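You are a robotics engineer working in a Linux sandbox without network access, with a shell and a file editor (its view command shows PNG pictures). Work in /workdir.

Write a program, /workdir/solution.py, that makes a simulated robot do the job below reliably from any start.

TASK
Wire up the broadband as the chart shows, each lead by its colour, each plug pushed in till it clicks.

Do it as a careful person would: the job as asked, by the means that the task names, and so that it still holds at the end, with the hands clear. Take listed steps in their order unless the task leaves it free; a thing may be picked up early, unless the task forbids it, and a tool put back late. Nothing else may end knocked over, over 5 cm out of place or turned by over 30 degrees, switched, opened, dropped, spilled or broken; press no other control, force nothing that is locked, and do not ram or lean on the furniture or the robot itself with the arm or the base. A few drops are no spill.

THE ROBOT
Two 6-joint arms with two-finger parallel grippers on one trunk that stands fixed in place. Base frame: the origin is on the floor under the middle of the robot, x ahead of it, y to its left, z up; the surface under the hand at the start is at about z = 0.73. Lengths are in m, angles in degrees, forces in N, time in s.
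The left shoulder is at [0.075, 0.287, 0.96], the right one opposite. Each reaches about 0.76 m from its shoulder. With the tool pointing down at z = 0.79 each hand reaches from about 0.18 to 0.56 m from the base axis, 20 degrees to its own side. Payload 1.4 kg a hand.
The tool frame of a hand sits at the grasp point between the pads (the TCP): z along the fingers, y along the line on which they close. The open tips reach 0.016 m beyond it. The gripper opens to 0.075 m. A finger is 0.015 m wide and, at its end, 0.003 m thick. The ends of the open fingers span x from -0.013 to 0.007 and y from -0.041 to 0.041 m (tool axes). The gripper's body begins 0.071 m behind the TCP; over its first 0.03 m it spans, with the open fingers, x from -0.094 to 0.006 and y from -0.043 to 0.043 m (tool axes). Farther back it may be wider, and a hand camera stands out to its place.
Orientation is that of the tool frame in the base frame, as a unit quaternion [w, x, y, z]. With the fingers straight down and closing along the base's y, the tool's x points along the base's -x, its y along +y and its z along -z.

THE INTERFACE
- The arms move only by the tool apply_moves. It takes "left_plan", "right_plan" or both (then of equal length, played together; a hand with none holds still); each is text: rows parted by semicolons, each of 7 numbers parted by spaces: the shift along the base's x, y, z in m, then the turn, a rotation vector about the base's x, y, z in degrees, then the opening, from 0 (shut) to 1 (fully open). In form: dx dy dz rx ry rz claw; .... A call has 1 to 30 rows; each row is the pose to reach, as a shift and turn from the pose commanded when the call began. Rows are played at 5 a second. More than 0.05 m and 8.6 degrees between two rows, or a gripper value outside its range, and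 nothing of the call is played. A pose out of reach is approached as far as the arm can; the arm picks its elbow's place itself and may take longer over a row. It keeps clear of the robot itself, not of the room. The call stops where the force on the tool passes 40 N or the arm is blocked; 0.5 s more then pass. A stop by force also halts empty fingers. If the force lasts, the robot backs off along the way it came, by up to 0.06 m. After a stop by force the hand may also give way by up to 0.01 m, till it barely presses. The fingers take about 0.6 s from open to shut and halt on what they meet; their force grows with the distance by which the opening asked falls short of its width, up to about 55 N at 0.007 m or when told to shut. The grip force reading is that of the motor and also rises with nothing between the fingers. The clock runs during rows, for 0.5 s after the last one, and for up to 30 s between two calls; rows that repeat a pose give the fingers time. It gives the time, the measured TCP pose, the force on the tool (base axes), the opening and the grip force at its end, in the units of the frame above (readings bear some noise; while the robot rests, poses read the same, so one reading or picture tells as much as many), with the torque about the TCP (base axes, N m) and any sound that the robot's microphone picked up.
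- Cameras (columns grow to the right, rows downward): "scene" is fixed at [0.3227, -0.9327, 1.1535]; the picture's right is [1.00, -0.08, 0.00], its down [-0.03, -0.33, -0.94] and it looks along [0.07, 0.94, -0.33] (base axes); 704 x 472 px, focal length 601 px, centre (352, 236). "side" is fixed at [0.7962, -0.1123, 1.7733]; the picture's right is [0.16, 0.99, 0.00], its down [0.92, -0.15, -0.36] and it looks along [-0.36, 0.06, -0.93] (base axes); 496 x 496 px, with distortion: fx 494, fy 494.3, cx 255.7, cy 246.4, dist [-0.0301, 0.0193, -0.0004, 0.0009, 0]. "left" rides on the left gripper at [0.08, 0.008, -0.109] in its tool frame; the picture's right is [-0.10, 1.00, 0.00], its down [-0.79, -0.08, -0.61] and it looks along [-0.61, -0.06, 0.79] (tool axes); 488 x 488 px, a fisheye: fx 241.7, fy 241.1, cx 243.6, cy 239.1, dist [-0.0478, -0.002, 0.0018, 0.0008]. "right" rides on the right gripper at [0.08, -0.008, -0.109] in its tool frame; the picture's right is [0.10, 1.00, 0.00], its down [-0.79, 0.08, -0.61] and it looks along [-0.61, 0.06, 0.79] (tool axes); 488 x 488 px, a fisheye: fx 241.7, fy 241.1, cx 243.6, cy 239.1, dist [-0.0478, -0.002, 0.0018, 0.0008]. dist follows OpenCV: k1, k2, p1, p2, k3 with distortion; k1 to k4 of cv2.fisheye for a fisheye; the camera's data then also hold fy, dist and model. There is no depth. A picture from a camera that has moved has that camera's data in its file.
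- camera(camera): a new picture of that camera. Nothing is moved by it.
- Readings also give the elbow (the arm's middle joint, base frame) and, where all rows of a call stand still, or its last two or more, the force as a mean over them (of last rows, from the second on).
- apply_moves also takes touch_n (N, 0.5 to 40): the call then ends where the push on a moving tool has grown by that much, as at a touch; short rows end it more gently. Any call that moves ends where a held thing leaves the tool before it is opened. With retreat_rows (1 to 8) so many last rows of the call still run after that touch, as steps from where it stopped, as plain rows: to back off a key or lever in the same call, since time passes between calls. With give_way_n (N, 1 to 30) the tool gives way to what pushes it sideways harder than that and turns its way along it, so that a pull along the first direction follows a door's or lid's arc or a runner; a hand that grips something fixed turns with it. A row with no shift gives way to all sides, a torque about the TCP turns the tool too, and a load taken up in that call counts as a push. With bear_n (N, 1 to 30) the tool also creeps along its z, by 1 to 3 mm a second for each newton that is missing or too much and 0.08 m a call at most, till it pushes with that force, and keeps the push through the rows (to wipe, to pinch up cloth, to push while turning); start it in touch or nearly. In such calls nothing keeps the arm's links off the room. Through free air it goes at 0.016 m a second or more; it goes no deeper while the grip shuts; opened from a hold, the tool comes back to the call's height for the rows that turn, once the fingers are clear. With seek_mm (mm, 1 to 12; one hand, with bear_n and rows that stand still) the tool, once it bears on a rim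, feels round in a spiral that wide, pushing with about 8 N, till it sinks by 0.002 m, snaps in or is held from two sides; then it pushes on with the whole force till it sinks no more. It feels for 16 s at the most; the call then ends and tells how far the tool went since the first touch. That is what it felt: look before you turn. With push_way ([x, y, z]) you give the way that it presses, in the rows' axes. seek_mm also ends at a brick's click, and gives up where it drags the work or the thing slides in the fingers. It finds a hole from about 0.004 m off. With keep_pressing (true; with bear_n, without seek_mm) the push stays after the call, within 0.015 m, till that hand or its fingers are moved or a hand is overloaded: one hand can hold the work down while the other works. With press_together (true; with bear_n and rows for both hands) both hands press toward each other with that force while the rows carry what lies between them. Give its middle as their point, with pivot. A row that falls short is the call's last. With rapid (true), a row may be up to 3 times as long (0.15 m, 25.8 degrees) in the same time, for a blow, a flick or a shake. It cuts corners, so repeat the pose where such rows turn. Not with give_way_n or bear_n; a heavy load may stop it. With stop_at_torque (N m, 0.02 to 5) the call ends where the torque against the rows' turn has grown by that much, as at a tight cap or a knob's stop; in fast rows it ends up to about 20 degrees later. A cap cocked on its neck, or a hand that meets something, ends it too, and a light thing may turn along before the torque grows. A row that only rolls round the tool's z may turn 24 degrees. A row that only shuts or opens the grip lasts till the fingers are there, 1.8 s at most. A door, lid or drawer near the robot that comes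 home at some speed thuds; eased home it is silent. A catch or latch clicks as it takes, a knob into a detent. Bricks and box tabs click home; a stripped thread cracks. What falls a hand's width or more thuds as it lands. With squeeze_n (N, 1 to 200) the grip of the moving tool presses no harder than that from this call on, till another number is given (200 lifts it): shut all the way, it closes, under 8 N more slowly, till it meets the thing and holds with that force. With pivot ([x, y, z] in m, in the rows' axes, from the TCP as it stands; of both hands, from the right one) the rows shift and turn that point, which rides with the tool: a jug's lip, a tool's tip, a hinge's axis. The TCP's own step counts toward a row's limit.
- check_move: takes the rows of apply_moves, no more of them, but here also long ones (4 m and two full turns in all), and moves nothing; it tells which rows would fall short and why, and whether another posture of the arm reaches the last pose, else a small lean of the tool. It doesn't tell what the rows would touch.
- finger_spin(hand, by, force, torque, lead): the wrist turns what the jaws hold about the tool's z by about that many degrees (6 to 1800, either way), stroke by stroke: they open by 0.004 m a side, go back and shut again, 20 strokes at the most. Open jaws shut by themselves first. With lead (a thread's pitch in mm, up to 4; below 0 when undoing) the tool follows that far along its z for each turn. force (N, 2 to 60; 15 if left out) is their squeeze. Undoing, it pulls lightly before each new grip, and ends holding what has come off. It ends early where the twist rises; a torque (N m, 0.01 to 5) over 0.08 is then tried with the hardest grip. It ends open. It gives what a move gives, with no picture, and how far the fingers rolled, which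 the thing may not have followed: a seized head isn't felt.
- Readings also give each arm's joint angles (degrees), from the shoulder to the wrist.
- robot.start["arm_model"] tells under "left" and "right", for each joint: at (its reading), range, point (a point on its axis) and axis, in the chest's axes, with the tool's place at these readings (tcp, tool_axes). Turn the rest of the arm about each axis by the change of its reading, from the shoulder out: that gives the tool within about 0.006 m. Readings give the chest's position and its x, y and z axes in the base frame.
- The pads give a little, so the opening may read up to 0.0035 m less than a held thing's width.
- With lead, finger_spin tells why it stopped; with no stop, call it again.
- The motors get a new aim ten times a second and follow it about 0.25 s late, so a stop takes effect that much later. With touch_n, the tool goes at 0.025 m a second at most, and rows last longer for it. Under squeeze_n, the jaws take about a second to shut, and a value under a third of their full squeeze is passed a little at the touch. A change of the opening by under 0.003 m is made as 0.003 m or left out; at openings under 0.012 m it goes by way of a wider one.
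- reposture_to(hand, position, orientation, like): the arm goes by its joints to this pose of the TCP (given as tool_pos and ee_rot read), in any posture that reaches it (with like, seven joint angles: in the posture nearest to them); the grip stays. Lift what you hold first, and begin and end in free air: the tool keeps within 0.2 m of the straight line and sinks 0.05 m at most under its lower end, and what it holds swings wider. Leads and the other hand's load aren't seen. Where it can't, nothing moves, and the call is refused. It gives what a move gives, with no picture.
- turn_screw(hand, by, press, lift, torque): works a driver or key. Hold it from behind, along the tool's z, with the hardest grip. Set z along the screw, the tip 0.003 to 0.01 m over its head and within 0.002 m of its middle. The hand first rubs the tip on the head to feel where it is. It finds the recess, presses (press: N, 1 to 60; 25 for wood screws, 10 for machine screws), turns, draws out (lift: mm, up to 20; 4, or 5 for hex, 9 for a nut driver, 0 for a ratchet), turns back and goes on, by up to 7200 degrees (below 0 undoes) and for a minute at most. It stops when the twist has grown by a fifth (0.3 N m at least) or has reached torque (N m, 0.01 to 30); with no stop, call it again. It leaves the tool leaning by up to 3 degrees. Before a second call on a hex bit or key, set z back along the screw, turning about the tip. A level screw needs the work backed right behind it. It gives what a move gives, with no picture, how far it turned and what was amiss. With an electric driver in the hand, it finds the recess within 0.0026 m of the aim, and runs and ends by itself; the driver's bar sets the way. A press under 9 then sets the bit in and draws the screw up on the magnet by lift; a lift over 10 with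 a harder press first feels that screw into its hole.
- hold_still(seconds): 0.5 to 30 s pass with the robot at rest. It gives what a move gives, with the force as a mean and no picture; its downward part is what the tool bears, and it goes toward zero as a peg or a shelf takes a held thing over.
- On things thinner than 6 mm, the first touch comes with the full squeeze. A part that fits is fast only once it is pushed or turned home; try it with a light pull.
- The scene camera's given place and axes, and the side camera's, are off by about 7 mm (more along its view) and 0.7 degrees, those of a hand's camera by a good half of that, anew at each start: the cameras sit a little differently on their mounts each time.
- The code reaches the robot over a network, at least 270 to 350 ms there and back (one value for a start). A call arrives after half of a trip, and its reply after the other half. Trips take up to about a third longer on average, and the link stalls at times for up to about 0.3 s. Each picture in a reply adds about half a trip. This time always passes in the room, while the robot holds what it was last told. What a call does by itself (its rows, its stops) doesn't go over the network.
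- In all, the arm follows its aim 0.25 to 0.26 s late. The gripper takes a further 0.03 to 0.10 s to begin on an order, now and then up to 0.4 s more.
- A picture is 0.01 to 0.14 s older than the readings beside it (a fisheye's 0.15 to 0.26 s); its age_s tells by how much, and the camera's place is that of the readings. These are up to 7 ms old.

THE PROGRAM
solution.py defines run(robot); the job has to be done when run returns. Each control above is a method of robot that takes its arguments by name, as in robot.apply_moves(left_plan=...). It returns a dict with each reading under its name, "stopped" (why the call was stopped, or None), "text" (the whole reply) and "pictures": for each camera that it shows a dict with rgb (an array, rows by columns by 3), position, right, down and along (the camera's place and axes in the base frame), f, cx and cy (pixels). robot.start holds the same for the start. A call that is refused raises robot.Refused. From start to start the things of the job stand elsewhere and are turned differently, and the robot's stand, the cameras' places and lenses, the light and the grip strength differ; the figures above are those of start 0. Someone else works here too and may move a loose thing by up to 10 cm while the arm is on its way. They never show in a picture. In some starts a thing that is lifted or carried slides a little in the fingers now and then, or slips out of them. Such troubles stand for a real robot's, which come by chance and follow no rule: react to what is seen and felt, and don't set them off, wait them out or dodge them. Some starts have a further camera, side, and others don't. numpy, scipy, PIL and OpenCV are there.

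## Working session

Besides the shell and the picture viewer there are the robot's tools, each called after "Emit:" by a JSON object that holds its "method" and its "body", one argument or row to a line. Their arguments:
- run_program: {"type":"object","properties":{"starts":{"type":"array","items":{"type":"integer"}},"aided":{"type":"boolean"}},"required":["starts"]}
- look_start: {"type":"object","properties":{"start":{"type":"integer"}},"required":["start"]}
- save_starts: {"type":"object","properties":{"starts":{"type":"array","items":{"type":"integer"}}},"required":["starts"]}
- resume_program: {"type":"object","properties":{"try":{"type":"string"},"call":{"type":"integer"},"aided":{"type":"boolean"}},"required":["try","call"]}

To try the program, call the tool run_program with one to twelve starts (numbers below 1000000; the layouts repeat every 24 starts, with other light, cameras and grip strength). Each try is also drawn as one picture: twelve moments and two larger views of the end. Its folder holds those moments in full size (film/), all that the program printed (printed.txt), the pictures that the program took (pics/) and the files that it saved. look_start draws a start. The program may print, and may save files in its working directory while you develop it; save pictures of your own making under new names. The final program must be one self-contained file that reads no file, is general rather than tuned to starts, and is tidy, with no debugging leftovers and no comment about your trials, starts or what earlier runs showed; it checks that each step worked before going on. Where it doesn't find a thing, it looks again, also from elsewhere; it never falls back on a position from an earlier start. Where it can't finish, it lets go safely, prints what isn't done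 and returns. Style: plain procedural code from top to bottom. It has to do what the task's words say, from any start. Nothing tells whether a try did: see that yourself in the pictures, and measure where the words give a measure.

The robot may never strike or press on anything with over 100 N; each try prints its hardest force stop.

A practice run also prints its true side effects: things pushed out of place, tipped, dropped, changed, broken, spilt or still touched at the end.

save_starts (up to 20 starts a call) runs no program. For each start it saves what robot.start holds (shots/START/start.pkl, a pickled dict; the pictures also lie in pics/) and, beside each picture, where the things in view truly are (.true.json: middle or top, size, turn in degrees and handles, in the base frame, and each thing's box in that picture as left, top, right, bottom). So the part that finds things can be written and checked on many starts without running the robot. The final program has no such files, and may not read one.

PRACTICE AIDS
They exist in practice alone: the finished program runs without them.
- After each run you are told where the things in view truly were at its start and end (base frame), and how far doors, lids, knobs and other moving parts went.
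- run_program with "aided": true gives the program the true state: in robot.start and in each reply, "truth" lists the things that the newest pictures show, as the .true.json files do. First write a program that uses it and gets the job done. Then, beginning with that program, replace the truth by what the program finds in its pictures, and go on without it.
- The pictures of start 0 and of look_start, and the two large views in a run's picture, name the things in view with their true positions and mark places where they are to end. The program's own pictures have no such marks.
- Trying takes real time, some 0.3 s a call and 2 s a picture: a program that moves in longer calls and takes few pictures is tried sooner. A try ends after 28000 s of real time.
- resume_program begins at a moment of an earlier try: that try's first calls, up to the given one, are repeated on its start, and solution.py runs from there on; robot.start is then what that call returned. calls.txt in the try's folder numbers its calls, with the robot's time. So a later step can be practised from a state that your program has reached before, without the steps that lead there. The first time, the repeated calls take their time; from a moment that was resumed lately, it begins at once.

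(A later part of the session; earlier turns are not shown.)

```bash
cd /workdir; cat src/50_plugs.py src/55_held.py
```

```text
# ---------------------------------------------------------------- plugs on the table

def lead_likeness(change):
    """By colour, how much pixels look like that lead (1) and not like the table (0), from their change of tint."""
    light, red, yellow = np.moveaxis(change, -1, 0)
    raw = {'red': (red - 0.5 * np.maximum(yellow, 0)) / 0.9, 'yellow': yellow, 'blue': -(red + 1.2 * yellow) / 1.1}
    coloured = np.clip(4 * np.max(list(raw.values()), 0) - 0.9, 0, 1)
    raw['white'] = (light + 1.5 * np.clip(red - yellow, -0.1, 0.2)) / 0.62 * (1 - coloured)
    raw['black'] = np.minimum((0.7 * red - yellow) / 0.2 + 1.5 * np.maximum(-light - 0.6, 0), -light / 0.34) * (1 - coloured)
    return {colour: np.clip(2 * value - 0.5, 0, 1).astype(np.float32) for colour, value in raw.items()}


def in_view(view, pixels):
    return sample((view['picture']['inside'] & ~view['hidden']).astype(np.float32), pixels) > 0.99


def on_board(points):
    return (points[..., 0] > BOXES['board'][0] - 1) & (np.abs(points[..., 1]) < BOXES['board'][3] + 15)


def table_map(view, middle, half, cell):
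    """The table about a point as seen from above: where it is in view, and where it looks like each lead."""
    xs, ys = (m + np.arange(-h, h + 0.01, cell) for m, h in zip(middle[:2], half))
    points = np.stack(np.broadcast_arrays(xs[:, None], ys[None], PLUG_LEVEL), -1)
    pixels = project(view['picture'], view['camera'], points)
    seen = in_view(view, pixels) & (points[..., 0] > TABLE_EDGE) & ~on_board(points)
    tint = sample(view['picture']['tint'], pixels)
    usual = np.median(tint[seen], 0) if seen.any() else np.zeros(3)
    tint[~seen] = usual
    coded = np.clip((tint - usual) * 100 + 128.5, 0, 255).astype(np.uint8)
    table = (cv2.medianBlur(coded, 2 * int(35 / cell) + 1) - 128.0) / 100 + usual
    return {'corner': points[0, 0, :2], 'cell': cell, 'seen': seen, 'eye': view['camera'][:3, 3], **lead_likeness(tint - table)}


def map_values(table, layer, points):
    """A layer of the map at a two-dimensional array of places."""
    return sample(np.asarray(layer, np.float32), ((points[..., :2] - table['corner']) / table['cell'])[..., ::-1])


def on_map(eye, points):
    """Where points at any height show on a map that was made from this eye."""
    offsets = np.asarray(points) - eye
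    return eye[:2] + offsets[:, :2] * (PLUG_LEVEL - eye[2]) / np.minimum(offsets[:, 2:], -1)


def distances(table, masks):
    """For each cell of the map, how far it is from the nearest of the masks; 40 at the most."""
    free = ~np.any([np.zeros_like(table['seen']), *masks], 0)
    return cv2.distanceTransform(free.astype(np.uint8), cv2.DIST_L2, 5).clip(0, 40 / table['cell']) * table['cell']


def ring(x, radius):
    angles = np.radians(np.arange(0, 360, 30))
    return np.c_[np.full(12, x), radius * np.cos(angles), radius * np.sin(angles)]


def block(x, width, height, chamfer=0):
    return np.array([[x, a * (width / 2 - p), b * (height / 2 - q)]
                     for a in (-1, 1) for b in (-1, 1) for p, q in ((0, chamfer), (chamfer, 0))])


def plug_parts(kind):
    """A plug's convex parts, by their corners."""
    width, height, length, *nose = PLUGS[kind]
    return {'nose': np.r_[ring(0, nose[0] / 2), ring(length, nose[0] / 2)] if kind == 'barrel' else np.r_[block(0, *nose), block(length, *nose)],
            'body': np.r_[block(-0.3, width, height, 0.6), block(0.3 - BODY, width, height, 0.6)],
            'boot': np.r_[ring(-BODY, 4.3), ring(-BODY - BOOT, 2.9)],
            'cord': np.r_[ring(-BODY - BOOT, 2.2), ring(-BODY - BOOT - 12, 2.2)]}


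def lying(kind, x, y, heading):
    """The pose of a plug that lies flat with its body's middle at x, y."""
    return pose((x, y, PLUGS[kind][1] / 2), (0, 0, heading)) @ pose((BODY / 2, 0, 0))


def trailing(kind, place, origin):
    """The pose of a plug that lies at a place and points away from where its cord comes from."""
    return lying(kind, *place[:2], np.degrees(np.arctan2(place[1] - origin[1], place[0] - origin[0])))


def middle_of(plug):
    return carry(plug, [-BODY / 2, 0, 0])


def boot_of(plug):
    return carry(plug, [-BODY - BOOT, 0, 0])[:2]


def plug_line(plug):
    return carry(plug, [[0, 0, 0], [-BODY - BOOT, 0, 0]])


def heading_of(frame):
    return np.degrees(np.arctan2(frame[1, 0], frame[0, 0]))


def plug_pattern(table, colour, kind, place, heading):
    """How a lying plug shows on the map, centred on its body: positive on the plug, negative just round it."""
    cell = table['cell']
    half, parts, shapes = int(48 / cell), plug_parts(kind), {}
    parts['top'] = parts['body'][parts['body'][:, 2] > 0]
    parts['ahead'] = np.r_[ring(PLUGS[kind][2] + 5, 4), ring(PLUGS[kind][2] + 16, 4)]
    for name, corners in parts.items():
        flat = on_map(table['eye'], carry(lying(kind, *place, heading), corners))
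        canvas = np.zeros((6 * half + 3, 6 * half + 3), np.uint8)
        hull = cv2.convexHull(np.round((((flat - place) / cell + half) * 3 + 1)[:, ::-1] * 16).astype(np.int32))
        shapes[name] = cv2.fillConvexPoly(canvas, hull, 1, shift=4)
    white = colour == 'white'
    pattern = -1.0 * (cv2.distanceTransform(1 - (shapes['body'] | shapes['boot']), cv2.DIST_L2, 3) < 3 * 3.5 / cell)
    pattern[shapes['ahead'] > 0] = -0.5
    pattern[cv2.dilate(shapes['nose'] * white | shapes['cord'], np.ones((3, 3)), iterations=int(3 / cell)) > 0] = 0
    for name, weight in (('cord', 0.5), ('body', 0.1 if white else 0.7), ('boot', 1), ('top', 1)):
        pattern[shapes[name] > 0] = weight
    return cv2.resize(pattern.astype(np.float32), (2 * half + 1,) * 2, interpolation=cv2.INTER_AREA)


def other_leads(table, colour):
    return np.max([table[other] for other in CHART if other != colour], 0) > 0.5


def match_plug(table, colour, kind, place, headings, reach):
    """The best fit of a lying plug within reach of a place: its score (1 at best) and its pose."""
    cell, best = table['cell'], (-1, None)
    evidence = (2 * table[colour] - 1) * (table['seen'] & ~other_leads(table, colour))
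    size = 2 * (int(48 / cell) + int(reach / cell) + 1) + 1
    centre = np.round((np.array(place) - table['corner']) / cell)
    window = cv2.warpAffine(evidence, np.c_[np.eye(2), size // 2 - centre[::-1]], (size, size))
    for heading in headings:
        pattern = plug_pattern(table, colour, kind, np.array(place), heading)
        score = cv2.matchTemplate(window, pattern, cv2.TM_CCORR) / np.abs(pattern).sum()
        row, column = np.array(np.unravel_index(score[1:-1, 1:-1].argmax(), score[1:-1, 1:-1].shape)) + 1
        if score[row, column] > best[0]:
            shift = np.array([row + peak_offset(*score[row - 1:row + 2, column]),
                              column + peak_offset(*score[row, column - 1:column + 2])]) - len(score) // 2
            best = (score[row, column], lying(kind, *(table['corner'] + (centre + shift) * cell), heading))
    return best


def refit_plug(table, colour, kind, plug, reach):
    """Fits a plug anew near where it was thought to lie."""
    for turns in (np.arange(-16, 17, 4), np.arange(-3, 4, 1)):
        score, plug = match_plug(table, colour, kind, middle_of(plug)[:2], heading_of(plug) + turns, reach)
        reach = 2
    return score, plug


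def find_plugs(table, colour):
    """The plugs of one colour that lie on the map: each one's pose, and how well each of the lead's kinds fits it."""
    cell, kinds = table['cell'], list(dict.fromkeys(SOCKETS[socket][0] for socket in CHART[colour]))
    own = (table[colour] > 0.5) & table['seen']
    own |= (cv2.morphologyEx(own.astype(np.uint8), cv2.MORPH_CLOSE, disc(4.5 / cell)) > 0) & (
        cv2.dilate(other_leads(table, colour).astype(np.uint8), disc(2 / cell)) > 0)
    depth, found = blurred(distances(table, [~own]), 2 / cell), []
    for _ in range(5):
        row, column = np.unravel_index(depth.argmax(), depth.shape)
        if depth[row, column] < 3.3:
            break
        cv2.circle(depth, (int(column), int(row)), int(19 / cell), 0, -1)
        _, rough = match_plug(table, colour, kinds[0], table['corner'] + np.array([row, column]) * cell, range(0, 360, 15), 9)
        turned = lying(kinds[0], *middle_of(rough)[:2], heading_of(rough) + 180)
        _, rough = max((refit_plug(table, colour, kinds[0], way, 6) for way in (rough, turned)), key=lambda fit: fit[0])
        fits = {kind: refit_plug(table, colour, kind, rough, 4) for kind in kinds}
        score, plug = max(fits.values(), key=lambda fit: fit[0])
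        if score > LEAST_FIT[colour]:
            found.append((plug, {kind: fit[0] for kind, fit in fits.items()}))
    return found


# ---------------------------------------------------------------- cords on the table

def trace_cord(table, colour, start, headings, length=CORD):
    """Follows a cord back from a place where it has one of the headings, for as long as it shows.
    Gives a row of x, y and heading for every 5 mm."""
    shown = np.sqrt(blurred(table[colour] * table['seen'], 1.2 / table['cell']))
    hidden = cv2.dilate(other_leads(table, colour).astype(np.uint8), disc(1.5 / table['cell'])) | ~table['seen']
    evidence, turns = np.maximum(shown, 0.3 * hidden).astype(np.float32), np.arange(-20, 21, 4)
    lines, scores = np.array([[[*start, heading]] for heading in headings], float), np.zeros(len(headings))
    best, best_score = lines[0], 0
    for _ in range(int(length / 5)):
        turned = lines[:, -1, 2:] + turns
        places = lines[:, -1:, :2] - 5 * np.stack([np.cos(np.radians(turned)), np.sin(np.radians(turned))], -1)
        ends = np.dstack([places, turned]).reshape(-1, 3)
        totals = (scores[:, None] + map_values(table, evidence, places) - 0.35 - np.square(turns / 32)).ravel()
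        ranks = np.argsort(-totals)[:600]
        kept = ranks[np.sort(np.unique(np.round(ends[ranks] / (1.5, 1.5, 6)), axis=0, return_index=True)[1])[:120]]
        lines, scores = np.concatenate([lines[kept // len(turns)], ends[kept, None]], 1), totals[kept]
        if scores[0] > best_score:
            best, best_score = lines[0], scores[0]
        elif scores[0] < best_score - 4:
            break
    return best


def with_cord(table, colour, plug):
    """A lying plug and its cord; the plug turned round if a cord leaves it only at the other end."""
    cord = trace_cord(table, colour, boot_of(plug), [heading_of(plug)])
    turned = plug @ pose((-BODY, 0, 0), (0, 0, 180))
    other = trace_cord(table, colour, boot_of(turned), [heading_of(turned)]) if len(cord) < 8 else cord
    return (turned, other) if len(other) > len(cord) + 10 else (plug, cord)


def cord_ends(table, colour):
    """Both ends of each longer stretch of a cord on the map, as x, y and the heading out of it."""
    cells, ends = np.argwhere(lead_mask(table, table[colour])), []
    for cell in cells[len(cells) // 8::len(cells) // 4 + 1]:
        x, y, heading = trace_cord(table, colour, table['corner'] + cell * table['cell'], range(0, 360, 15))[-1]
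        cord = trace_cord(table, colour, (x, y), [heading + 180])
        ends += [cord[1], cord[-2] + [0, 0, 180]] if len(cord) > 16 else []
    return ends


def lead_mask(table, likeness):
    """Where a lead plainly shows, without specks and glints."""
    shown = ((likeness > 0.4) & table['seen']).astype(np.uint8)
    _, labels, boxes, _ = cv2.connectedComponentsWithStats(cv2.morphologyEx(shown, cv2.MORPH_OPEN, disc(1 / table['cell'])))
    return (labels > 0) & (np.hypot(boxes[:, 2], boxes[:, 3]) * table['cell'] > 24)[labels]


def covers_of(table, colour, plug, cord):
    """Where other leads lie on a plug or its cord: how far behind the boot, and their colour."""
    line = np.r_[[plug[:2, 3]], cord[:, :2]]
    arcs = np.r_[-BODY - BOOT, 5 * np.arange(len(cord))]
    places = np.arange(arcs[0], arcs[-1])
    points = np.stack([np.interp(places, arcs, values) for values in line.T], -1)[None]
    hidden, found = map_values(table, table[colour], points)[0] < 0.2, []
    for other in set(CHART) - {colour}:
        over = hidden & (map_values(table, lead_mask(table, table[other]), points)[0] > 0.6)
        found += [(place, other) for place in places[1:][over[1:] & over[:-1]]]
    return sorted(found)


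def drawn_on(table, line, width):
    """The cells of the map that a line of this width covers."""
    cells = np.round((np.array(line) - table['corner']) / table['cell'])[:, ::-1].astype(np.int32)
    return cv2.polylines(np.zeros(table['seen'].shape, np.uint8), [cells], False, 1, int(width / table['cell'])) > 0


def site_of(table, socket, plugs, seated):
    """What lies about a plug: its cord, the other leads, and maps of the distance to them: to all (room), to their plugs
    and those with an end in a socket (high_room), and to the stretches that hang down from there (air)."""
    colour, plug = COLOUR[socket], plugs[socket]
    cord = trace_cord(table, colour, boot_of(plug), [heading_of(plug)], 250)
    own = drawn_on(table, carry(plug, [[2, 0, 0], [-BODY, 0, 0]])[:, :2], 26) | drawn_on(table, [middle_of(plug)[:2], *cord[:, :2]], 18)
    masks = {other: lead_mask(table, table[other] * ~(own & (other == colour))) for other in CHART}
    for other in set(plugs) - {socket}:
        masks[COLOUR[other]] |= drawn_on(table, plug_line(plugs[other])[:, :2], 14) & ~table['seen']
    hanging = [masks[COLOUR[end]] & drawn_on(table, on_map(table['eye'], plug_line(socket_pose(end))), 170) for end in seated]
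    bodies = [cv2.morphologyEx(mask.astype(np.uint8), cv2.MORPH_OPEN, disc(4 / table['cell'])) for mask in masks.values()]
    return SimpleNamespace(table=table, plug=plug, cord=cord, masks=masks, room=distances(table, masks.values()),
                           high_room=distances(table, bodies + [masks[COLOUR[end]] for end in seated]), air=distances(table, hanging))


def room_about(site, layer, plug, rear, front, width):
    """The least distance in a rectangle that is given in a plug's frame."""
    points = np.stack(np.broadcast_arrays(np.linspace(rear, front, 14)[:, None], np.linspace(-width, width, 14) / 2, 0), -1)
    return map_values(site.table, layer, carry(plug, points)).min()


# ---------------------------------------------------------------- a plug seen from behind

def ground_likeness(view, tint):
    """How much tints look like the table or the board in this view, in light or shade."""
    change = (tint - view['ground'])[..., 1:]
    nearest = np.clip(change @ WOOD_TINT / (WOOD_TINT @ WOOD_TINT), 0, 1.3)[..., None] * WOOD_TINT
    return np.exp(-np.square((change - nearest) / (0.08, 0.11)).sum(-1))


def cross_edges(view, kind, plug):
    """Seen from behind, a plug's cross edges lie at angles about its y axis through the camera. Gives the camera's
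    place in the plug's frame, angles, and at each how plain an edge is and how much ground shows, both for a strip
    over the middle and for one beside the boot."""
    width, height = PLUGS[kind][:2]
    camera = inverse(plug) @ view['camera']
    eye = camera[:3, 3]
    corners = np.array([[-BODY, height / 2], [0, height / 2 + 1]]) - eye[::2]
    rear, front = np.arctan2(corners[:, 1], corners[:, 0])
    angles = np.arange(rear - 0.3, front + 0.2, 0.0008)
    reach = np.interp(angles, [rear, max(front, rear + 0.01)], np.linalg.norm(corners, axis=1))
    plainness, ground = [], []
    for across in (np.linspace(-1, 1, 9) * (width / 2 - 2.5), np.outer([-1, 1], np.linspace(3.9, width / 2 - 1.2, 4)).ravel()):
        pixels = project(view['picture'], camera, np.stack(np.broadcast_arrays(
            (eye[0] + reach * np.cos(angles))[:, None], across, (eye[2] + reach * np.sin(angles))[:, None]), -1))
        strip = np.sqrt(np.abs(sample(view['picture']['colour'], pixels, cv2.INTER_CUBIC)) + 5)
        steps = np.gradient(gaussian_filter1d(strip, 4, axis=0), axis=0) * 10
        step = (np.median(steps, 1) + steps.mean(1)) / 2
        plainness.append(np.log1p(np.sqrt(step.mean(1) ** 2 + 4 * step.var(1)) / 0.15))
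        ground.append(ground_likeness(view, sample(view['picture']['tint'], pixels).mean(1)))
    return eye, angles, plainness, ground


def fit_from_behind(view, kind, plug, steps, trust):
    """The likeliest of the given steps (ahead, up, nose down) of a plug about its middle, and how well it fits.
    The trust says how strongly small steps are preferred."""
    width, height, length, _, nose_height = PLUGS[kind]
    eye, angles, (middle, sides), (middle_ground, sides_ground) = cross_edges(view, kind, plug)
    ahead, up, turn = steps.T[..., None] * [[[1]], [[1]], [[np.pi / 180]]]

    def angle_of(x, z):
        x = np.array(x, float) + BODY / 2
        return np.arctan2(up - x * np.sin(turn) + z * np.cos(turn) - eye[2], ahead - BODY / 2 + x * np.cos(turn) + z * np.sin(turn) - eye[0])

    def between(low, high, values):
        return np.interp(np.linspace(low, high, 12), angles, values)

    top = height / 2 - ROUNDING
    nose, front, rear, bottom = angle_of([length, -ROUNDING, ROUNDING - BODY, ROUNDING - BODY], np.array([nose_height / 2, top, top, -top])).T
    shown, highest = np.clip((front - rear) / 0.02, 0, 1), np.maximum(front, rear)
    score = (np.interp(highest, angles, middle) + np.interp(bottom, angles, sides) + shown * (np.interp(rear, angles, middle) - 0.7)
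             + 0.5 * np.clip((nose - highest) / 0.012, 0, 1) * (np.interp(nose, angles, middle) - 1.2))
    for low, high, plainness, weight in ((rear, front, middle, np.clip((front - rear) / 0.02 - 1, 0, 1)), (bottom, rear, sides, 0.6)):
        inside = between(low + 0.014, high - 0.014, plainness)
        score -= weight * (inside.max(0) + inside.mean(0) - 1) / 2
    score += 1.5 * (between(highest, highest + 0.03, middle_ground) - 2 * between(highest - 0.04, highest, middle_ground)).mean(0)
    score += (between(bottom - 0.03, bottom, sides_ground) - between(bottom, bottom + 0.03, sides_ground)).mean(0)
    best = np.argmax(score - trust * (np.log1p(np.square(steps / (2, 1, 2)).sum(1)) + np.square(steps[:, 0] / 4)))
    return plug @ nudged(np.eye(4), np.array([steps[best, 0], 0, steps[best, 1], 0, steps[best, 2], 0]), np.array([-BODY / 2, 0, 0])), score[best]


def fit_held(view, kind, plug, trust):
    """Where a plug sits between the fingers, from where it was thought to sit, and how well that fits."""
    grid = np.stack(np.meshgrid(np.arange(-4, 4.1, 1), np.arange(-6, 6.1, 0.2), np.arange(-30, 30.1, 1)), -1)
    return fit_from_behind(view, kind, plug, grid.reshape(-1, 3), trust)
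```

```bash
cd /workdir; cat src/30_board.py; cat dev/hooks.py; cat dev/rep.sh; cat dev/build.py
```

```text
# ---------------------------------------------------------------- the board in a hand camera

def drawn_mark(half_size, draw):
    """A mark drawn finely and reduced to the matching grid; draw gets a canvas and a map from mm to its pixels."""
    columns, rows = (2 * int(np.ceil(h / GRID)) + 1 for h in half_size)
    canvas = np.zeros((rows * 8, columns * 8), np.uint8)
    middle = np.array([columns, rows]) * 4 - 0.5
    draw(canvas, lambda mm: np.round((middle + np.array(mm) * [1, -1] * 8 / GRID) * 16).astype(np.int32))
    return cv2.resize(canvas.astype(np.float32) / 255, (columns, rows), interpolation=cv2.INTER_AREA)


def word_mark(text, size):
    length = sum(LETTERS[letter][0] for letter in text)

    def draw(canvas, to_pixels):
        left = -length / 2
        for letter in text:
            for stroke in LETTERS[letter][1:]:
                points = (np.array(stroke.split(), float).reshape(-1, 2) + [left, -34.5]) * size / 100
                cv2.polylines(canvas, [to_pixels(points)], False, 255, int(0.13 * size * 8 / GRID), shift=4)
            left += LETTERS[letter][0]

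    return drawn_mark((length * size / 200 + 1, 0.345 * size + 2), draw)


def hole_mark(kind, outlined):
    half = np.array(HOLES[kind]) / 2
    angles = np.radians(np.arange(0, 360, 15))
    shape = np.c_[np.cos(angles), np.sin(angles)] if kind == 'barrel' else np.array([[1, 1], [-1, 1], [-1, -1], [1, -1]])

    def draw(canvas, to_pixels):
        if outlined:
            cv2.fillPoly(canvas, [to_pixels(shape * (half + 1))], 255, shift=4)
        cv2.fillPoly(canvas, [to_pixels(shape * half)], 0 if outlined else 255, shift=4)

    return drawn_mark(half + 3.5, draw)


def board_marks():
    """The words and sockets on the devices: middle, the way down their rows, and how they look."""
    marks = []
    for device, face, text, y, place, size in PRINT:
        box, ink = BOXES[device], 1 if device in DARK_DEVICES else -1
        middle, down = ([box[0], y, place], [0, 0, -1]) if face == 'front' else ([place, y, box[5]], [-1, 0, 0])
        marks.append((np.array(middle, float), np.array(down, float), ink * word_mark(text, size)))
    for (device, _), (kind, y, z) in SOCKETS.items():
        outlined = device in ('TELEPHONE', 'ROUTER')
        look = hole_mark(kind, outlined) * (1 if outlined else -1)
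        marks.append((np.array([BOXES[device][0], y, z], float), np.array([0, 0, -1.0]), look))
    return marks


def first_hit(origin, directions):
    """For rays from the origin: how far (in their lengths) the nearest box is, its index and the axis of the face."""
    corners = np.array(list(BOXES.values()), float)[:, :6].reshape(-1, 3, 2)
    spans = (corners[None] - origin[:, None]) / (directions[:, None, :, None] + 1e-12)
    enter, leave = spans.min(3), spans.max(3).min(2)
    distance = np.where((enter.max(2) < leave) & (leave > 0), enter.max(2), np.inf)
    box, index = distance.argmin(1), np.arange(len(directions))
    return distance[index, box], box, enter[index, box].argmax(1)


def board_outline(eye):
    """Points and tangents on those edges of the boxes that stand out against what lies behind them."""
    points, tangents = [], []
    for name, box in BOXES.items():
        radius = box[6]
        core = np.reshape(box[:6], (3, 2)) + [radius, -radius]
        for axis, ends in itertools.product(range(3), itertools.product((0, 1), repeat=2)):
            others = [a for a in range(3) if a != axis]
            corner, outward = np.zeros(3), np.zeros(3)
            corner[others], outward[others] = core[others, ends], np.array(ends) * 2 - 1
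            facing = ((eye - corner) * outward)[others] > radius
            if facing[0] == facing[1] or core[axis, 1] - core[axis, 0] < 20:
                continue
            normal = unit(np.cross(corner - eye, np.eye(3)[axis]))
            corner += radius * normal * np.sign(normal @ outward)
            for place in np.arange(core[axis, 0] + 4, core[axis, 1] - 3, 14 if name == 'board' else 8):
                points.append(corner + place * np.eye(3)[axis])
                tangents.append(np.eye(3)[axis])
    points, tangents = np.array(points), np.array(tangents)
    seen = first_hit(eye, points - eye)[0] > 1 - 6 / np.linalg.norm(points - eye, axis=1)
    return points[seen], tangents[seen]


def match_marks(picture, camera, marks, clear, reach):
    """Finds the marks within reach pixels of where the camera pose puts them: index, pixel and likeness."""
    found, across = [], np.array([0, -1.0, 0])
    eye = camera[:3, 3]
    for index, (middle, down, look) in enumerate(marks):
        centre, right, below = project(picture, camera, [middle, middle + across, middle + down])
        scale = np.linalg.norm([right - centre, below - centre], axis=1)
        if scale.min() < 0.3 or np.cross(across, down) @ (middle - eye) < 0 or np.abs(centre - 244).max() > 250:
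            continue
        margin = np.minimum(np.ceil(reach / scale / GRID).astype(int) + 1, 50)
        u, v = ((np.arange(n + 2 * m) - (n - 1) / 2 - m) * GRID for n, m in zip(look.shape[::-1], margin))
        points = middle + u[None, :, None] * across + v[:, None, None] * down
        pixels = project(picture, camera, points)
        inner = np.s_[margin[1]:-margin[1], margin[0]:-margin[0]]
        mask = (sample(clear, pixels[inner]) > 0.99).astype(np.float32)
        sigma = 0.9 / scale / GRID
        template = cv2.GaussianBlur(look, (0, 0), sigmaX=sigma[0], sigmaY=sigma[1], borderType=cv2.BORDER_CONSTANT)
        share = (np.abs(template) * mask).sum() / np.abs(template).sum()
        if share < 0.5 or first_hit(eye, (middle - eye)[None])[0][0] < 0.98:
            continue
        patch = sample(picture['grey'], pixels, cv2.INTER_CUBIC)
        score = np.nan_to_num(cv2.matchTemplate(patch, template, cv2.TM_CCOEFF_NORMED, mask=mask), posinf=0, neginf=0)
        row, column = np.unravel_index(score.argmax(), score.shape)
        if 0 < row < score.shape[0] - 1 and 0 < column < score.shape[1] - 1 and score[row, column] > 0.55:
            shift_u = column - margin[0] + peak_offset(*score[row, column - 1:column + 2])
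            shift_v = row - margin[1] + peak_offset(*score[row - 1:row + 2, column])
            pixel = project(picture, camera, middle + GRID * (shift_u * across + shift_v * down))
            found.append((index, pixel, min(score[row, column], 1.0) * share ** 0.25))
    return found


def track_board(picture, prior, marks, hidden, reaches, spread):
    """Refines the camera's pose in the board's frame; gives it, the marks that agree with it and its covariance."""
    step, pivot = np.zeros(6), carry(prior, [0, 0, 100])
    smooth = blurred(picture['colour'], 0.7)
    for reach in reaches:
        camera = nudged(prior, step, pivot)
        size = 2 * min(reach, 4) + 1
        clear = cv2.erode((picture['inside'] & ~hidden).astype(np.float32), np.ones((size, size)))
        found = match_marks(picture, camera, marks, clear, reach)
        middles = np.array([marks[index][0] for index, _, _ in found]).reshape(-1, 3)
        centres = np.array([pixel for _, pixel, _ in found]).reshape(-1, 2)
        trust = np.array([1 / (0.15 + 1.5 * (1 - likeness)) for _, _, likeness in found])[:, None]
        points, tangents = board_outline(camera[:3, 3])
        seen = sample(clear, project(picture, camera, points)[None])[0] > 0.99
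        if not seen.any():
            return prior, 0, np.diag(np.square(spread))
        pixels, normals, strength = find_edges(picture, camera, points[seen], tangents[seen], reach, smooth, False)
        keep = strength > 0.7
        points, pixels, normals = points[seen][keep], pixels[keep], normals[keep]

        def misfit(values):
            moved = nudged(prior, values, pivot)
            edges = ((project(picture, moved, points) - pixels) * normals).sum(1) / 1.2
            return np.r_[((project(picture, moved, middles) - centres) * trust).ravel(), edges]

        for softness in (reach, 1):
            step, covariance = solve(misfit, step, spread, np.r_[np.full(centres.size, 1.5), np.full(len(points), 0.5)] * softness, 4)
    camera = nudged(prior, step, pivot)
    agreeing = np.linalg.norm(project(picture, camera, middles) - centres, axis=1) < 1.2
    return camera, int(agreeing.sum()), covariance


def search_board(picture, camera, hidden, seed):
    """The camera's rough pose in the board's frame, from its pose in the robot's, by the board's pattern of colours."""
    random = np.random.default_rng(seed)
    eye = np.array([-300, camera[1, 3], 250])
    aims = random.uniform([-50, -440, 0], [150, 440, 70], (1200, 3)) * np.where(np.arange(1200) % 2, 1, [[0.3], [1], [0.4]]).T
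    directions = aims - eye
    distance, box, axis = first_hit(eye, directions)
    on_table = np.isinf(distance)
    points = eye + directions * np.where(on_table, -eye[2] / directions[:, 2], distance)[:, None]
    light = np.where(on_table, 0, np.array([0.3, -1, -1, 0.5, -0.1, 0.5])[box] - 0.3 * (axis != 2))
    red = np.where(on_table, -0.1, np.array([0.25, 0.05, 0.05, 0.07, 0.03, 0.07])[box])
    keep = np.flatnonzero(points[:, 0] < 190)[:700]
    points, expected = points[keep].astype(np.float32), np.c_[light, red][keep].astype(np.float32)
    image = np.dstack([blurred(picture['tint'][..., :2].copy(), 1.5), picture['inside'] & ~hidden]).astype(np.float32)
    start = pose(-np.array(BOARD_NEAR, float)) @ camera
    mean, spread = np.zeros(6), np.diag([45.0, 110, 10, 4, 4, 6]) ** 2
    for count in (4000, 2000, 1000, 600, 600, 600, 600, 600, 600, 600):
        steps = random.multivariate_normal(mean, spread, count)
        axes = (Rotation.from_rotvec(steps[:, 3:], degrees=True).as_matrix() @ start[:3, :3]).astype(np.float32)
        seen = sample(image, lens(picture, (points - (start[:3, 3] + steps[:, None, :3]).astype(np.float32)) @ axes))
        weight = seen[..., 2:] / (seen[..., 2:].sum(1, keepdims=True) + 1e-6)
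        a, b = (v - (v * weight).sum(1, keepdims=True) for v in (seen[..., :2], expected[None]))
        likeness = (a * b * weight).sum(1) / np.sqrt((a * a * weight).sum(1) * (b * b * weight).sum(1) + 1e-12)
        best = steps[np.argsort(-likeness.sum(1) * np.minimum(seen[..., 2].mean(1) / 0.35, 1))[:40]]
        mean, spread = best[:20].mean(0), 1.3 * np.cov(best.T)
    return nudged(start, mean)



# ================= development hooks
import pickle, time, os, sys, traceback, copy
np.set_printoptions(precision=2, suppress=True, linewidth=250, legacy='1.25')
LOG=[];TXT=open('log.txt','w');CALLS=[0];LAST={};CUR={}
def say(*a):
    print('[%d %.0fs]'%(CALLS[0],CUR['rig'].reading['time_s'] if 'rig' in CUR else 0),*a,file=TXT,flush=True)
_look,_play=look,play
def state_of(rig): return copy.deepcopy({k:x for k,x in vars(rig).items() if k not in('robot','reading','marks')})
def true_board():
    b=np.array(BOARD_NEAR[:2])+CUR['rig'].errors[:2]
    return CUR.get('TB',pose((round((b[0]-11.3)/50)*50+11.3,round((b[1]-20)/50)*50+20,730)))
def true_plug(colour,kind,near):
    B=true_board();T=[t for t in LAST.get('truth') or [] if t['name']==colour+' plug']
    if not T: return None
    t=min(T,key=lambda t:np.linalg.norm(carry(inverse(B),np.array(t['centre'])*1000)-middle_of(near)))
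    yaw=(t['yaw']+90-heading_of(near)+90)%180-90+heading_of(near)
    return pose(carry(inverse(B),np.array(t['centre'])*1000),(0,0,yaw))@pose(turn=(0,90-t['tilt'],0))@pose((-(PLUGS[kind][2]-BODY-BOOT)/2,0,0))
def versus(plug,socket=None):
    s=socket or CUR['socket'];k=SOCKETS[s][0];tp=true_plug(COLOUR[s],k,plug)
    if tp is None: return ''
    a=inverse(plug)@tp
    return 'true-est nose %s pitch/yaw %s'%(carry(a,[PLUGS[k][2],0,0])-[PLUGS[k][2],0,0],turn_of(a)[1:])
def snap(rig,hand):
    r=rig.robot.camera(camera=hand);CALLS[0]+=1;LAST['truth']=r.get('truth');LAST['raw']=r['pictures'][hand]
    f=sys._getframe(1);tag=next(g.name for g in traceback.extract_stack()[-2::-1] if g.name not in('look','look_from'))
    LOG.append(dict(call=CALLS[0],tag=tag,h=hand,pic=LAST['raw'],truth=LAST['truth'],T=tool_now(rig,hand)@rig.mounts[hand],M=rig.mounts[hand].copy(),w=read_width(rig,hand),socket=CUR.get('socket'),r={k:x for k,x in rig.reading.items() if k not in('pictures','truth','arm_model')},state=state_of(rig)))
    return prepared(r['pictures'][hand])
def look(rig,hand,*a,**k):
    before=tool_now(rig,hand);v=_look(rig,hand,*a,**k);now=tool_now(rig,hand)
    LOG[-1].update(T=v['camera'],n=v['marks'],state=state_of(rig))
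    say('LOOK #%d'%(len(LOG)-1),LOG[-1]['tag'],hand,'marks',v['marks'],'tool',now[:3,3],'corr',difference(now,before),'sd',np.sqrt(np.diag(v['covariance'])))
    return v
def read_force(rig,hand): return np.array(rig.reading[hand+'_contact_force'])
def play(rig,hand,steps,**o):
    CUR['rig']=rig;CUR['hand']=hand
    a=read_tool(rig.reading,hand);s=_play(rig,hand,steps,**o);CALLS[0]+=1;r=rig.reading
    extra=[l for l in r['text'].split('\n') if not l.startswith(('left','right','time_s','chest','stops so far'))]
    f=sys._getframe(1)
    while f.f_code.co_name in('shift','move'): f=f.f_back
    say('  mv',f.f_code.co_name,hand[0],len(steps),np.array(steps[-1],float),'short',np.array(steps[-1])-difference(read_tool(r,hand),a),'F',read_force(rig,hand),'w %.1f/%.0f g%.0f'%(read_width(rig,hand),rig.openings[hand],r[hand+'_grip_force']),o or '',extra or '')
    return s
def wrap(name,before=None,after=None):
    if name not in globals(): return
    f=globals()[name]
    def g(*a,**k):
        if before: before(*a,**k)
        out=f(*a,**k)
        if after: after(out,*a,**k)
        return out
    globals()[name]=g
def brief(p): return '%s %.0f'%(middle_of(p)[:2].round(),heading_of(p))
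def b_inspect(rig,job,s):
    CUR['socket']=s;CUR['rig']=rig;say('==== WIRE',COLOUR[s],s,brief(job.plugs[s]))
    pickle.dump((CALLS[0],state_of(rig),job,rig.reading|{'pictures':None}),open('state_%d.pkl'%CALLS[0],'wb'))
def a_inspect(o,rig,job,s):
    LOG[-1].update(plug=job.plugs.get(s),seated=set(rig.seated))
    say('INSPECT #%d'%(len(LOG)-1),rig.active,o[1],*((brief(job.plugs[s]),versus(job.plugs[s]) if o[1] else '','covers',list({c:a for a,c in job.covers.get(s,[])[::-1]}.items())) if s in job.plugs else ['[none] 0']))
wrap('inspect',b_inspect,a_inspect)
wrap('wire',None,lambda o,rig,job,s,*a:say('==== RESULT',COLOUR[s],s,o))
wrap('survey',None,lambda o,rig,job:[say('SEEN',COLOUR[s],s,brief(p),list({c:a for a,c in job.covers.get(s,[])[::-1]}.items())) for s,p in job.plugs.items()])
wrap('guess_plug',None,lambda o,rig,job,s,t:say('GUESS',s,brief(job.plugs[s]) if s in job.plugs else None))
def site_picture(site,e,plan):
    T=site.table;xs,ys=(T['corner'][j]+np.arange(T['seen'].shape[j])*T['cell'] for j in (0,1))
    im=(255*(sample(e['pic']['rgb'].astype('f4'),project(e['pic'],e['T'],np.stack(np.broadcast_arrays(xs[:,None],ys[None],7),-1)))/255)**0.7).astype('u1')[...,::-1].copy()
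    im[(site.room>0)&(site.room<1)]=(255,0,255);im[(site.air>0)&(site.air<1)]=(255,255,255)
    px=lambda q:np.round((np.array(q)[...,:2]-T['corner'])/T['cell'])[...,::-1].astype(np.int32)
    def rect(pl,a,b,w,col): cv2.polylines(im,[px(carry(pl,[[a,w/2,0],[b,w/2,0],[b,-w/2,0],[a,-w/2,0]]))],True,col,1)
    rect(site.plug,-BODY,0,15,(0,255,0))
    for q in px(site.cord): cv2.circle(im,tuple(q.tolist()),1,(255,255,0),-1)
    if plan:
        rect(plan[1],-BODY/2-9,-BODY/2+9,plan[2]+6,(0,0,0));rect(plan[5],-BODY,0,15,(255,255,255));cv2.arrowedLine(im,*map(tuple,px([plan[3][:3,3],plan[4][:3,3]]).tolist()),(0,0,0),1)
    return im[::-1,::-1].copy()
def a_plan(o,rig,s,site,opts):
    say('SHIFTS',len(opts),o and (o[0],brief(o[1]),o[2],o[4][:3,3],brief(o[5])));cv2.imwrite('site_%03d.png'%(len(LOG)-1),site_picture(site,LOG[-1],o))
wrap('plan_shift',None,a_plan)
wrap('hook_on',None,lambda o,*a:o and say('HOOK',o))
wrap('is_home',lambda rig,job,s,*a:CUR.update(socket=s),lambda o,rig,job,s,*a:o or say('NOT HOME',s))
wrap('way_out',None,lambda o,*a:say('WAYOUT',o[:2,3]) if o[:3,3].any() else None)
wrap('set_astride',None,lambda o,rig,h,t:say('GRIP',h,'width %.1f'%read_width(rig,h),'pitch %.0f'%np.degrees(np.arccos(-t[2,2])),'off',difference(tool_now(rig,h),t)[:3]))
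wrap('first_choices',None,lambda o,*a:say('ORDER',' '.join(COLOUR[e][:3]+'LR'[CHART[COLOUR[e]].index(e)]+' %.1f'%o[e] for e in sorted(o,key=o.get))))
def a_fit(o,view,kind,plug,*a):
    t=LOG[-1]['T']@inverse(LOG[-1]['M']);c=inverse(plug)@o[0];LOG[-1].update(plug=plug,kind=kind,colour=COLOUR[CUR['socket']],held=inverse(t)@plug,fitted=inverse(t)@o[0])
    tp=true_plug(COLOUR[CUR['socket']],kind,plug)
    f=lambda c:'(%.1f %.1f %.0f)'%(*(carry(c,[PLUGS[kind][2],0,0])[::2]-[PLUGS[kind][2],0]),turn_of(c)[1])
    say('HELD #%d score %.1f fit'%(len(LOG)-1,o[1]),f(c),'true',None if tp is None else f(inverse(plug)@tp))
wrap('fit_held',None,a_fit)
def b_press(rig,hand,s,travel,force,*a):
    CUR['x0']=tool_now(rig,hand)[:3,3];k=SOCKETS[s][0];tp=true_plug(COLOUR[s],k,socket_pose(s))
    CUR['nose']='' if tp is None or travel[0]<=0 else 'true nose (%.1f %.1f %.1f) tilt %.0f'%(*(carry(tp,[PLUGS[k][2]-SEAT,0,0])-socket_pose(s)[:3,3]),turn_of(tp)[1])
wrap('press',b_press,lambda o,rig,hand,s,travel,force,*a:say('PRESS',SOCKETS[s][0],o,np.round(travel,1),force,'went',(tool_now(rig,hand)[:3,3]-CUR['x0']).round(1),CUR['nose']))
wrap('stands_out',None,lambda o,v,s:(LOG[-1].update(plug=socket_pose(s)),say('HOME? #%d'%(len(LOG)-1),s[1],np.round(o,1),versus(socket_pose(s),s)[:32])))
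def dump(): pickle.dump(LOG,open('log.pkl','wb'))
_run=run
def run(robot):
    try:
        if 'RESUME' in globals():
            CALLS[0],state,job,reading=pickle.load(open('/workdir/runs/%s/state_%d.pkl'%RESUME,'rb'))
            rig=SimpleNamespace(robot=robot,reading=robot.start if 'left_tool_pos' in robot.start else reading,marks=board_marks(),**state);CUR['rig']=rig;vars(rig).setdefault('grounds',{h:np.zeros(3) for h in SIDE});vars(job).setdefault('covers',{});job.misses=[m for m in job.misses if m.ndim==2]
            globals().get('experiment',work)(rig,job)
        else: _run(robot)
    except Exception: say(traceback.format_exc())
    say('END');dump()
#!/bin/bash
# short report of a run: rep.sh 018
for d in /workdir/runs/$1_*; do echo "== $(basename $d) $(tail -1 $d/log.txt)"
python3 - $d/log.txt <<'P'
import sys,re
line='';out=[]
for l in open(sys.argv[1]):
    if '==== WIRE' in l:
        if line.startswith('@') and not ended: print(line,'-> put off/lost')
        ended=False;m=re.match(r"\[(\d+) .*WIRE (\w+) \('(\w+)'",l);line='@%s %s/%s'%(m[1],m[2][:3],m[3][:3]);bad=False
    elif 'INSPECT' in l:
        m=re.search(r'#(\d+) (\w)\w+ (\w+) (\[.*?\] \S+)( true-est nose \[(.*?)\] pitch/yaw \[(.*?)\])?',l);line+=' #%s%s %s'%(m[1],m[2],re.sub(r'[. ]+',' ',m[4]))+' UNSEEN'*(m[3]=='False')
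        if m[6] and max(abs(float(x)) for x in m[6].split())>3.4: line+=' ERR[%s]'%m[6];bad=True
    elif 'GRIP' in l: m=re.search(r'width (\S+) pitch (\d+) off \[(.*)\]',l);o=[float(x) for x in m[3].split()];line+=' g%s/p%s'%(m[1],m[2])+(' off%s'%o if max(map(abs,o))>3.6 else '')
    elif 'SHIFTS' in l: line+=' S'
    elif 'HOOK' in l: line+=' HOOK'
    elif 'GUESS' in l: print('   ',l.strip())
    elif 'WAYOUT' in l: line+=' W'
    elif 'HELD' in l:
        m=re.search(r'#(\d+) score (\S+) fit \((.*?)\) true \(?(.*?)\)?$',l);f=[float(x) for x in m[3].split()]
        t=[float(x) for x in m[4].split()] if m[4]!='None' else f
        if abs(t[1])>2 or abs(t[2])>4 or abs(t[0])>3.5 or abs(f[1]-t[1])>2.2: line+=' HELD#%s s%s fit%s true%s'%(m[1],m[2],f,t);bad=True
    elif 'PRESS' in l:
        ok=' True ' in l;line+=' P+' if ok else ' P-%s'%re.sub(r'\s+',' ',l.split('False')[1].strip()).replace('true nose','n');bad|=not ok
    elif 'stopped in' in l: line+=' STOP(%s)'%l.split()[3];bad=True
    elif 'HOME?' in l:
        m=re.search(r'#(\d+) .*?\[(.*?)\]',l);o=[float(x) for x in m[2].split()]
        if o[0]>=2.5 or o[1]<3: print('   ',l.strip()[:110])
    elif 'RESULT' in l:
        r=l.strip().split(') ')[-1];ended=True
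        if r!='home' or bad: print(line,'->',r)
        else: out.append(line.split()[1])
    elif 'SEEN' in l and 'survey' not in line:
        if line.startswith('@') and not ended: print(line,'-> lost')
        line='survey';print(l.split(']')[0]+'] survey')
    elif 'NOT HOME' in l or 'Traceback' in l or 'Error' in l or 'Refused' in l: print(l.strip())
print('plain:',len(out))
P
done
import glob,sys,os
def text(upto='99',extra=''):
    return ''.join(open(f).read() for f in sorted(glob.glob('/workdir/src/*.py')) if os.path.basename(f)[:2]<=upto)+extra
def load(upto='99'):
    import types
    open('/workdir/dev/_lib.py','w').write(text(upto))
    import importlib;sys.path.insert(0,'/workdir/dev');import _lib;return _lib
if __name__=='__main__':
    open('/workdir/solution.py','w').write(text('99',''.join(open(f).read() for f in sys.argv[1:])))
```

```bash
cd /workdir; dev/rep.sh 024 | cut -c1-420
```

```text
== 024_start49 [378 609s] END
[32 43s] survey
@56 whi/DRI #18r [ -75 -248 ] 0 -> put off/lost
@83 whi/DRI #26r [ -75 -248 ] 1 S g24.0/p0 off[0.14, -0.49, 18.53] -> not gripped
@169 whi/DRI #49r [ -76 -248 ] 1 S g2.5/p14 -> shifted
@184 whi/DRI #51r [-143 -250 ] 2 g12.0/p36 HELD#53 s6.7 fit[-1.2, 2.2, -8.0] true[-1.9, 1.8, -9.0] P-[ 9.1 -2.2 -0.7] 22 went [ 3.8 -2.3 -3.5] n (-3.8 1.2 0.4) tilt -1 STOP(press) P-[0 0 0] 28 went [-1.3 -1.7 0.2] HELD#57 s6.7 fit[-1.2, 2.2, -8.0] true[-2.2, 1.8, -9.0] P+ -> home
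    [280 452s] HOME? #80 USB [-2.8  2.7] true-est nose [-0.25  0.   -0.41
@220 whi/BAC #62r [ -77 -153 ] 0 g15.0/p36 P-[12. 1.1 0.7] 22 went [5.9 1.3 0.7] n (-6.0 -2.0 -1.0) tilt 0 STOP(press) P-[0 0 0] 28 went [-0.6 0.8 1.1] P-[11.9 1.4 0.9] 22 went [ 4.6 0.3 -3.3] n (-5.0 -2.0 -1.0) tilt 0 STOP(press) P-[0 0 0] 28 went [-0.9 0.3 0.5] P-[10.7 0.3 -0. ] 22 went [ 3.9 1.8 -4.7] n (-4.0 -1.0 2.0) tilt 0 STOP(press) P-[0 0 0] 28 went [0.1 0. 1.1] P+ -> home
plain: 8
== 024_start52 [306 485s] END
[32 43s] survey
plain: 10
== 024_start54 [508 887s] END
[32 45s] survey
@32 bla/BAC #12r [-149 -362 ] 8 g10.9/p36 P-[12.3 -0.1 -0.2] 22 went [10.6 1.3 0.3] n (-5.3 0.0 -0.4) tilt 1 STOP(press) P+ -> home
@58 whi/DRI #19r [ -61 -255 ] 15 g11.8/p36 HELD#21 s4.8 fit[-0.0, -0.6, -0.0] true[-3.7, -1.0, 0.0] P-[9.2 0.4 0.4] 22 went [ 6.3 -0.3 1.7] n (-6.8 -0.8 -1.0) tilt 0 STOP(press) P+ -> home
@134 blu/DRI #40r [-95 129 ] -8 -> moved
@139 blu/DRI #42r [-87 135 ] -8 ERR[-6.04 -6.5  -0.5 ] g31.1/p36 off[0.88, 0.53, 21.8] -> not gripped
@200 red/TEL #58l [-54 355 ] 15 g14.0/p36 off[4.02, -0.07, 2.52] P-[13.8 -1. -0.5] 22 went [10.5 -1. -0.7] n (-2.1 1.0 0.3) tilt -3 STOP(press) P-[0 0 0] 28 went [ 1.1 -2. 0.8] STOP(press) P+ -> home
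@228 blu/DRI #65r [-107 117 ] -6 ERR[ 9.46  6.44 -0.5 ] g31.1/p36 off[2.94, 6.21, 36.76] -> not gripped
@260 blu/ROU #75l [-100 113 ] 55 S g13.7/p14 off[2.45, -1.53, 10.4] -> shifted
@303 blu/ROU #84l [-88 133 ] 53 S g15.1/p14 off[0.31, 0.95, 18.77] -> not gripped
@312 blu/ROU #86l [-88 134 ] 52 S g15.4/p0 off[1.92, 1.74, 19.57] -> not gripped
@324 blu/ROU #88l [-88 133 ] 52 g14.3/p36 W HELD#90 s5.5 fit[-1.0, -1.6, -0.0] true[-5.6, -0.8, 0.0] P-[15.1 -0.2 0.6] 22 went [ 8.5 0.9 -0.8] n (-9.0 1.0 -1.0) tilt 0 STOP(press) P-[0 0 0] 28 went [-0.5 4.1 0.4] STOP(press) P-[0 0 0] 28 went [0.6 2.5 0.8] STOP(press) P-[0 0 0] 28 went [0. 1.5 2.1] STOP(press) P-[0 0 0] 28 went [-0.2 1. 0.8] P-[-8.8 0. 0. ] -18 went [-8.1 4. -6.2] HELD#94 s3.7 fit[-2.0, -0.6, -1.0] t
    [382 674s] HOME? #103 USB [-2.8  0.7] true-est nose [-1.34 -0.03  0.41
[385 680s] NOT HOME ('BACKUP', 'USB')
    [408 713s] GUESS ('BACKUP', 'USB') [  15. -362.] -17
[408 713s] survey
    [411 718s] GUESS ('BACKUP', 'USB') [  13. -348.] -15
@408 whi/BAC #113r [ 13 -348 ] -15 UNSEEN S g0.0/p14 off[3.25, -3.31, 4.89] -> lost
    [429 749s] GUESS ('BACKUP', 'USB') [  14. -344.] -12
[429 749s] survey
    [432 755s] GUESS ('BACKUP', 'USB') [  15. -352.] -11
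@429 whi/BAC #119r [ 15 -352 ] -11 UNSEEN S g10.4/p14 -> shifted
@444 whi/BAC #122r [-149 -428 ] -74 g15.4/p36 HELD#124 s7.0 fit[-0.5, -1.5, 12.0] true[-2.5, -2.8, 14.0] P-[10.6 1.4 0.2] 22 went [ 4.3 0.5 -2.1] n (-5.1 -2.0 -1.8) tilt 2 STOP(press) P-[0 0 0] 28 went [-0.4 -1.3 -0.2] HELD#128 s6.6 fit[-0.5, -1.5, 12.0] true[-3.3, -2.2, 14.0] P+ -> home
plain: 6
== 024_start55 [525 929s] END
[32 46s] survey
@56 whi/DRI #18r [ -66 -230 ] 9 g11.9/p36 P-[9.5 1.4 1.3] 22 went [9.6 1.9 2. ] n (-6.8 -1.8 -1.0) tilt 0 STOP(press) P+ -> home
@132 bla/FIB #39r [-169 -265 ] 34 S g2.5/p0 -> shifted
@146 bla/FIB #42r [-256 -285 ] 119 S g10.8/p0 -> shifted
@162 bla/FIB #45r [-209 -314 ] 104 S g11.2/p14 -> shifted
@178 bla/FIB #48r [-190 -337 ] 98 S g11.2/p14 -> shifted
@194 blu/DRI #50r [-104 140 ] 17 -> moved
@198 blu/DRI #52r [-108 137 ] 16 ERR[ 4.42  1.69 -0.5 ] g31.3/p36 off[2.86, 4.69, 40.2] -> not gripped
@255 bla/FIB #68r [-199 -418 ] 100 S g11.2/p0 -> shifted
@298 blu/DRI #77r [-105 139 ] 16 -> moved
@303 blu/DRI #79r [-105 140 ] 16 g31.0/p36 off[2.94, 4.94, 43.25] -> not gripped
@310 blu/DRI #81r [-105 140 ] 17 -> moved
@314 blu/DRI #83r [-105 140 ] 17 g30.6/p36 off[2.38, 6.18, 43.04] -> not gripped
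@321 blu/DRI #85r [-105 140 ] 17 -> moved
@325 blu/DRI #87r [-104 140 ] 17 g30.6/p36 off[5.51, 7.8, 43.27] -> not gripped
@332 blu/DRI #89r [-104 140 ] 17 -> moved
@336 blu/DRI #91r [-105 140 ] 17 g30.6/p36 off[3.29, 4.86, 42.61] -> not gripped
@368 blu/ROU #100l [-131 232 ] 17 HOOK S g2.2/p14 -> shifted
@408 blu/DRI #110r [-105 136 ] 63 S g2.2/p0 STOP(shift_plug) -> shifted
    [443 788s] HOME? #115 LAN [3.8 0.5] true-est nose [ -0.27 234.32   0
[446 793s] NOT HOME ('DRIVE', 'LAN')
@425 blu/DRI #113r [-118 131 ] 71 ERR[ 11.31 -11.72  -0.5 ] g13.7/p36 off[6.42, 5.33, 4.58] STOP(push_home) g31.0/p38 off[1.71, 0.32, 21.16] -> lost
[456 808s] survey
@456 blu/DRI #120r [-111 159 ] 83 S g14.0/p0 -> shifted
@473 blu/DRI #122r [-143 177 ] 80 ERR[-9.23  8.05 -0.5 ] g14.0/p36 P+ -> home
    [505 899s] HOME? #131 USB [2.5 4.7] true-est nose [-1.78  0.72  0.39
plain: 8
== 024_start56 [323 505s] END
[32 42s] survey
@106 whi/BAC #32r [ -73 -104 ] -2 S g2.2/p14 -> shifted
plain: 10
== 024_start57 [404 659s] END
[32 42s] survey
@32 yel/FIB #12r [-129 -9 ] -26 g14.0/p36 P-[15.7 -1.3 0.9] 22 went [10.4 -1.7 2.3] n (-3.1 1.3 -1.0) tilt 0 STOP(press) P-[0 0 0] 28 went [ 1.4 -0.2 0.1] STOP(press) P+ -> home
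@111 whi/BAC #33r [-109 -117 ] 30 g15.1/p36 HELD#35 s5.8 fit[-1.0, -0.4, -1.0] true[-4.1, -0.3, 0.0] P-[11.7 -0.1 -0.7] 22 went [ 7.3 0.3 -3.3] n (-8.1 0.0 0.0) tilt 0 STOP(press) P-[0 0 0] 28 went [ 0.2 -0.3 1.5] STOP(press) P-[0 0 0] 28 went [-0.1 -0.5 0.9] STOP(press) P-[0 0 0] 28 went [ 0.1 -0.5 1.5] STOP(press) P-[0 0 0] 28 went [ 0.2 -1.3 1.2] P-[-7.8 0. 0. ] -18 went [-5.1 3.9 -1.4] HELD#38 s5.6 fit[-1.0, -0.8
@180 red/ROU #49l [-72 300 ] -10 g14.3/p36 P-[15.5 -0.2 1. ] 22 went [16. -0.7 0.3] n (-6.1 1.0 -0.6) tilt -1 STOP(press) P+ -> home
@334 blu/ROU #90r [-108 135 ] 59 S g5.4/p14 off[4.51, 3.2, 4.97] -> shifted
plain: 8
```

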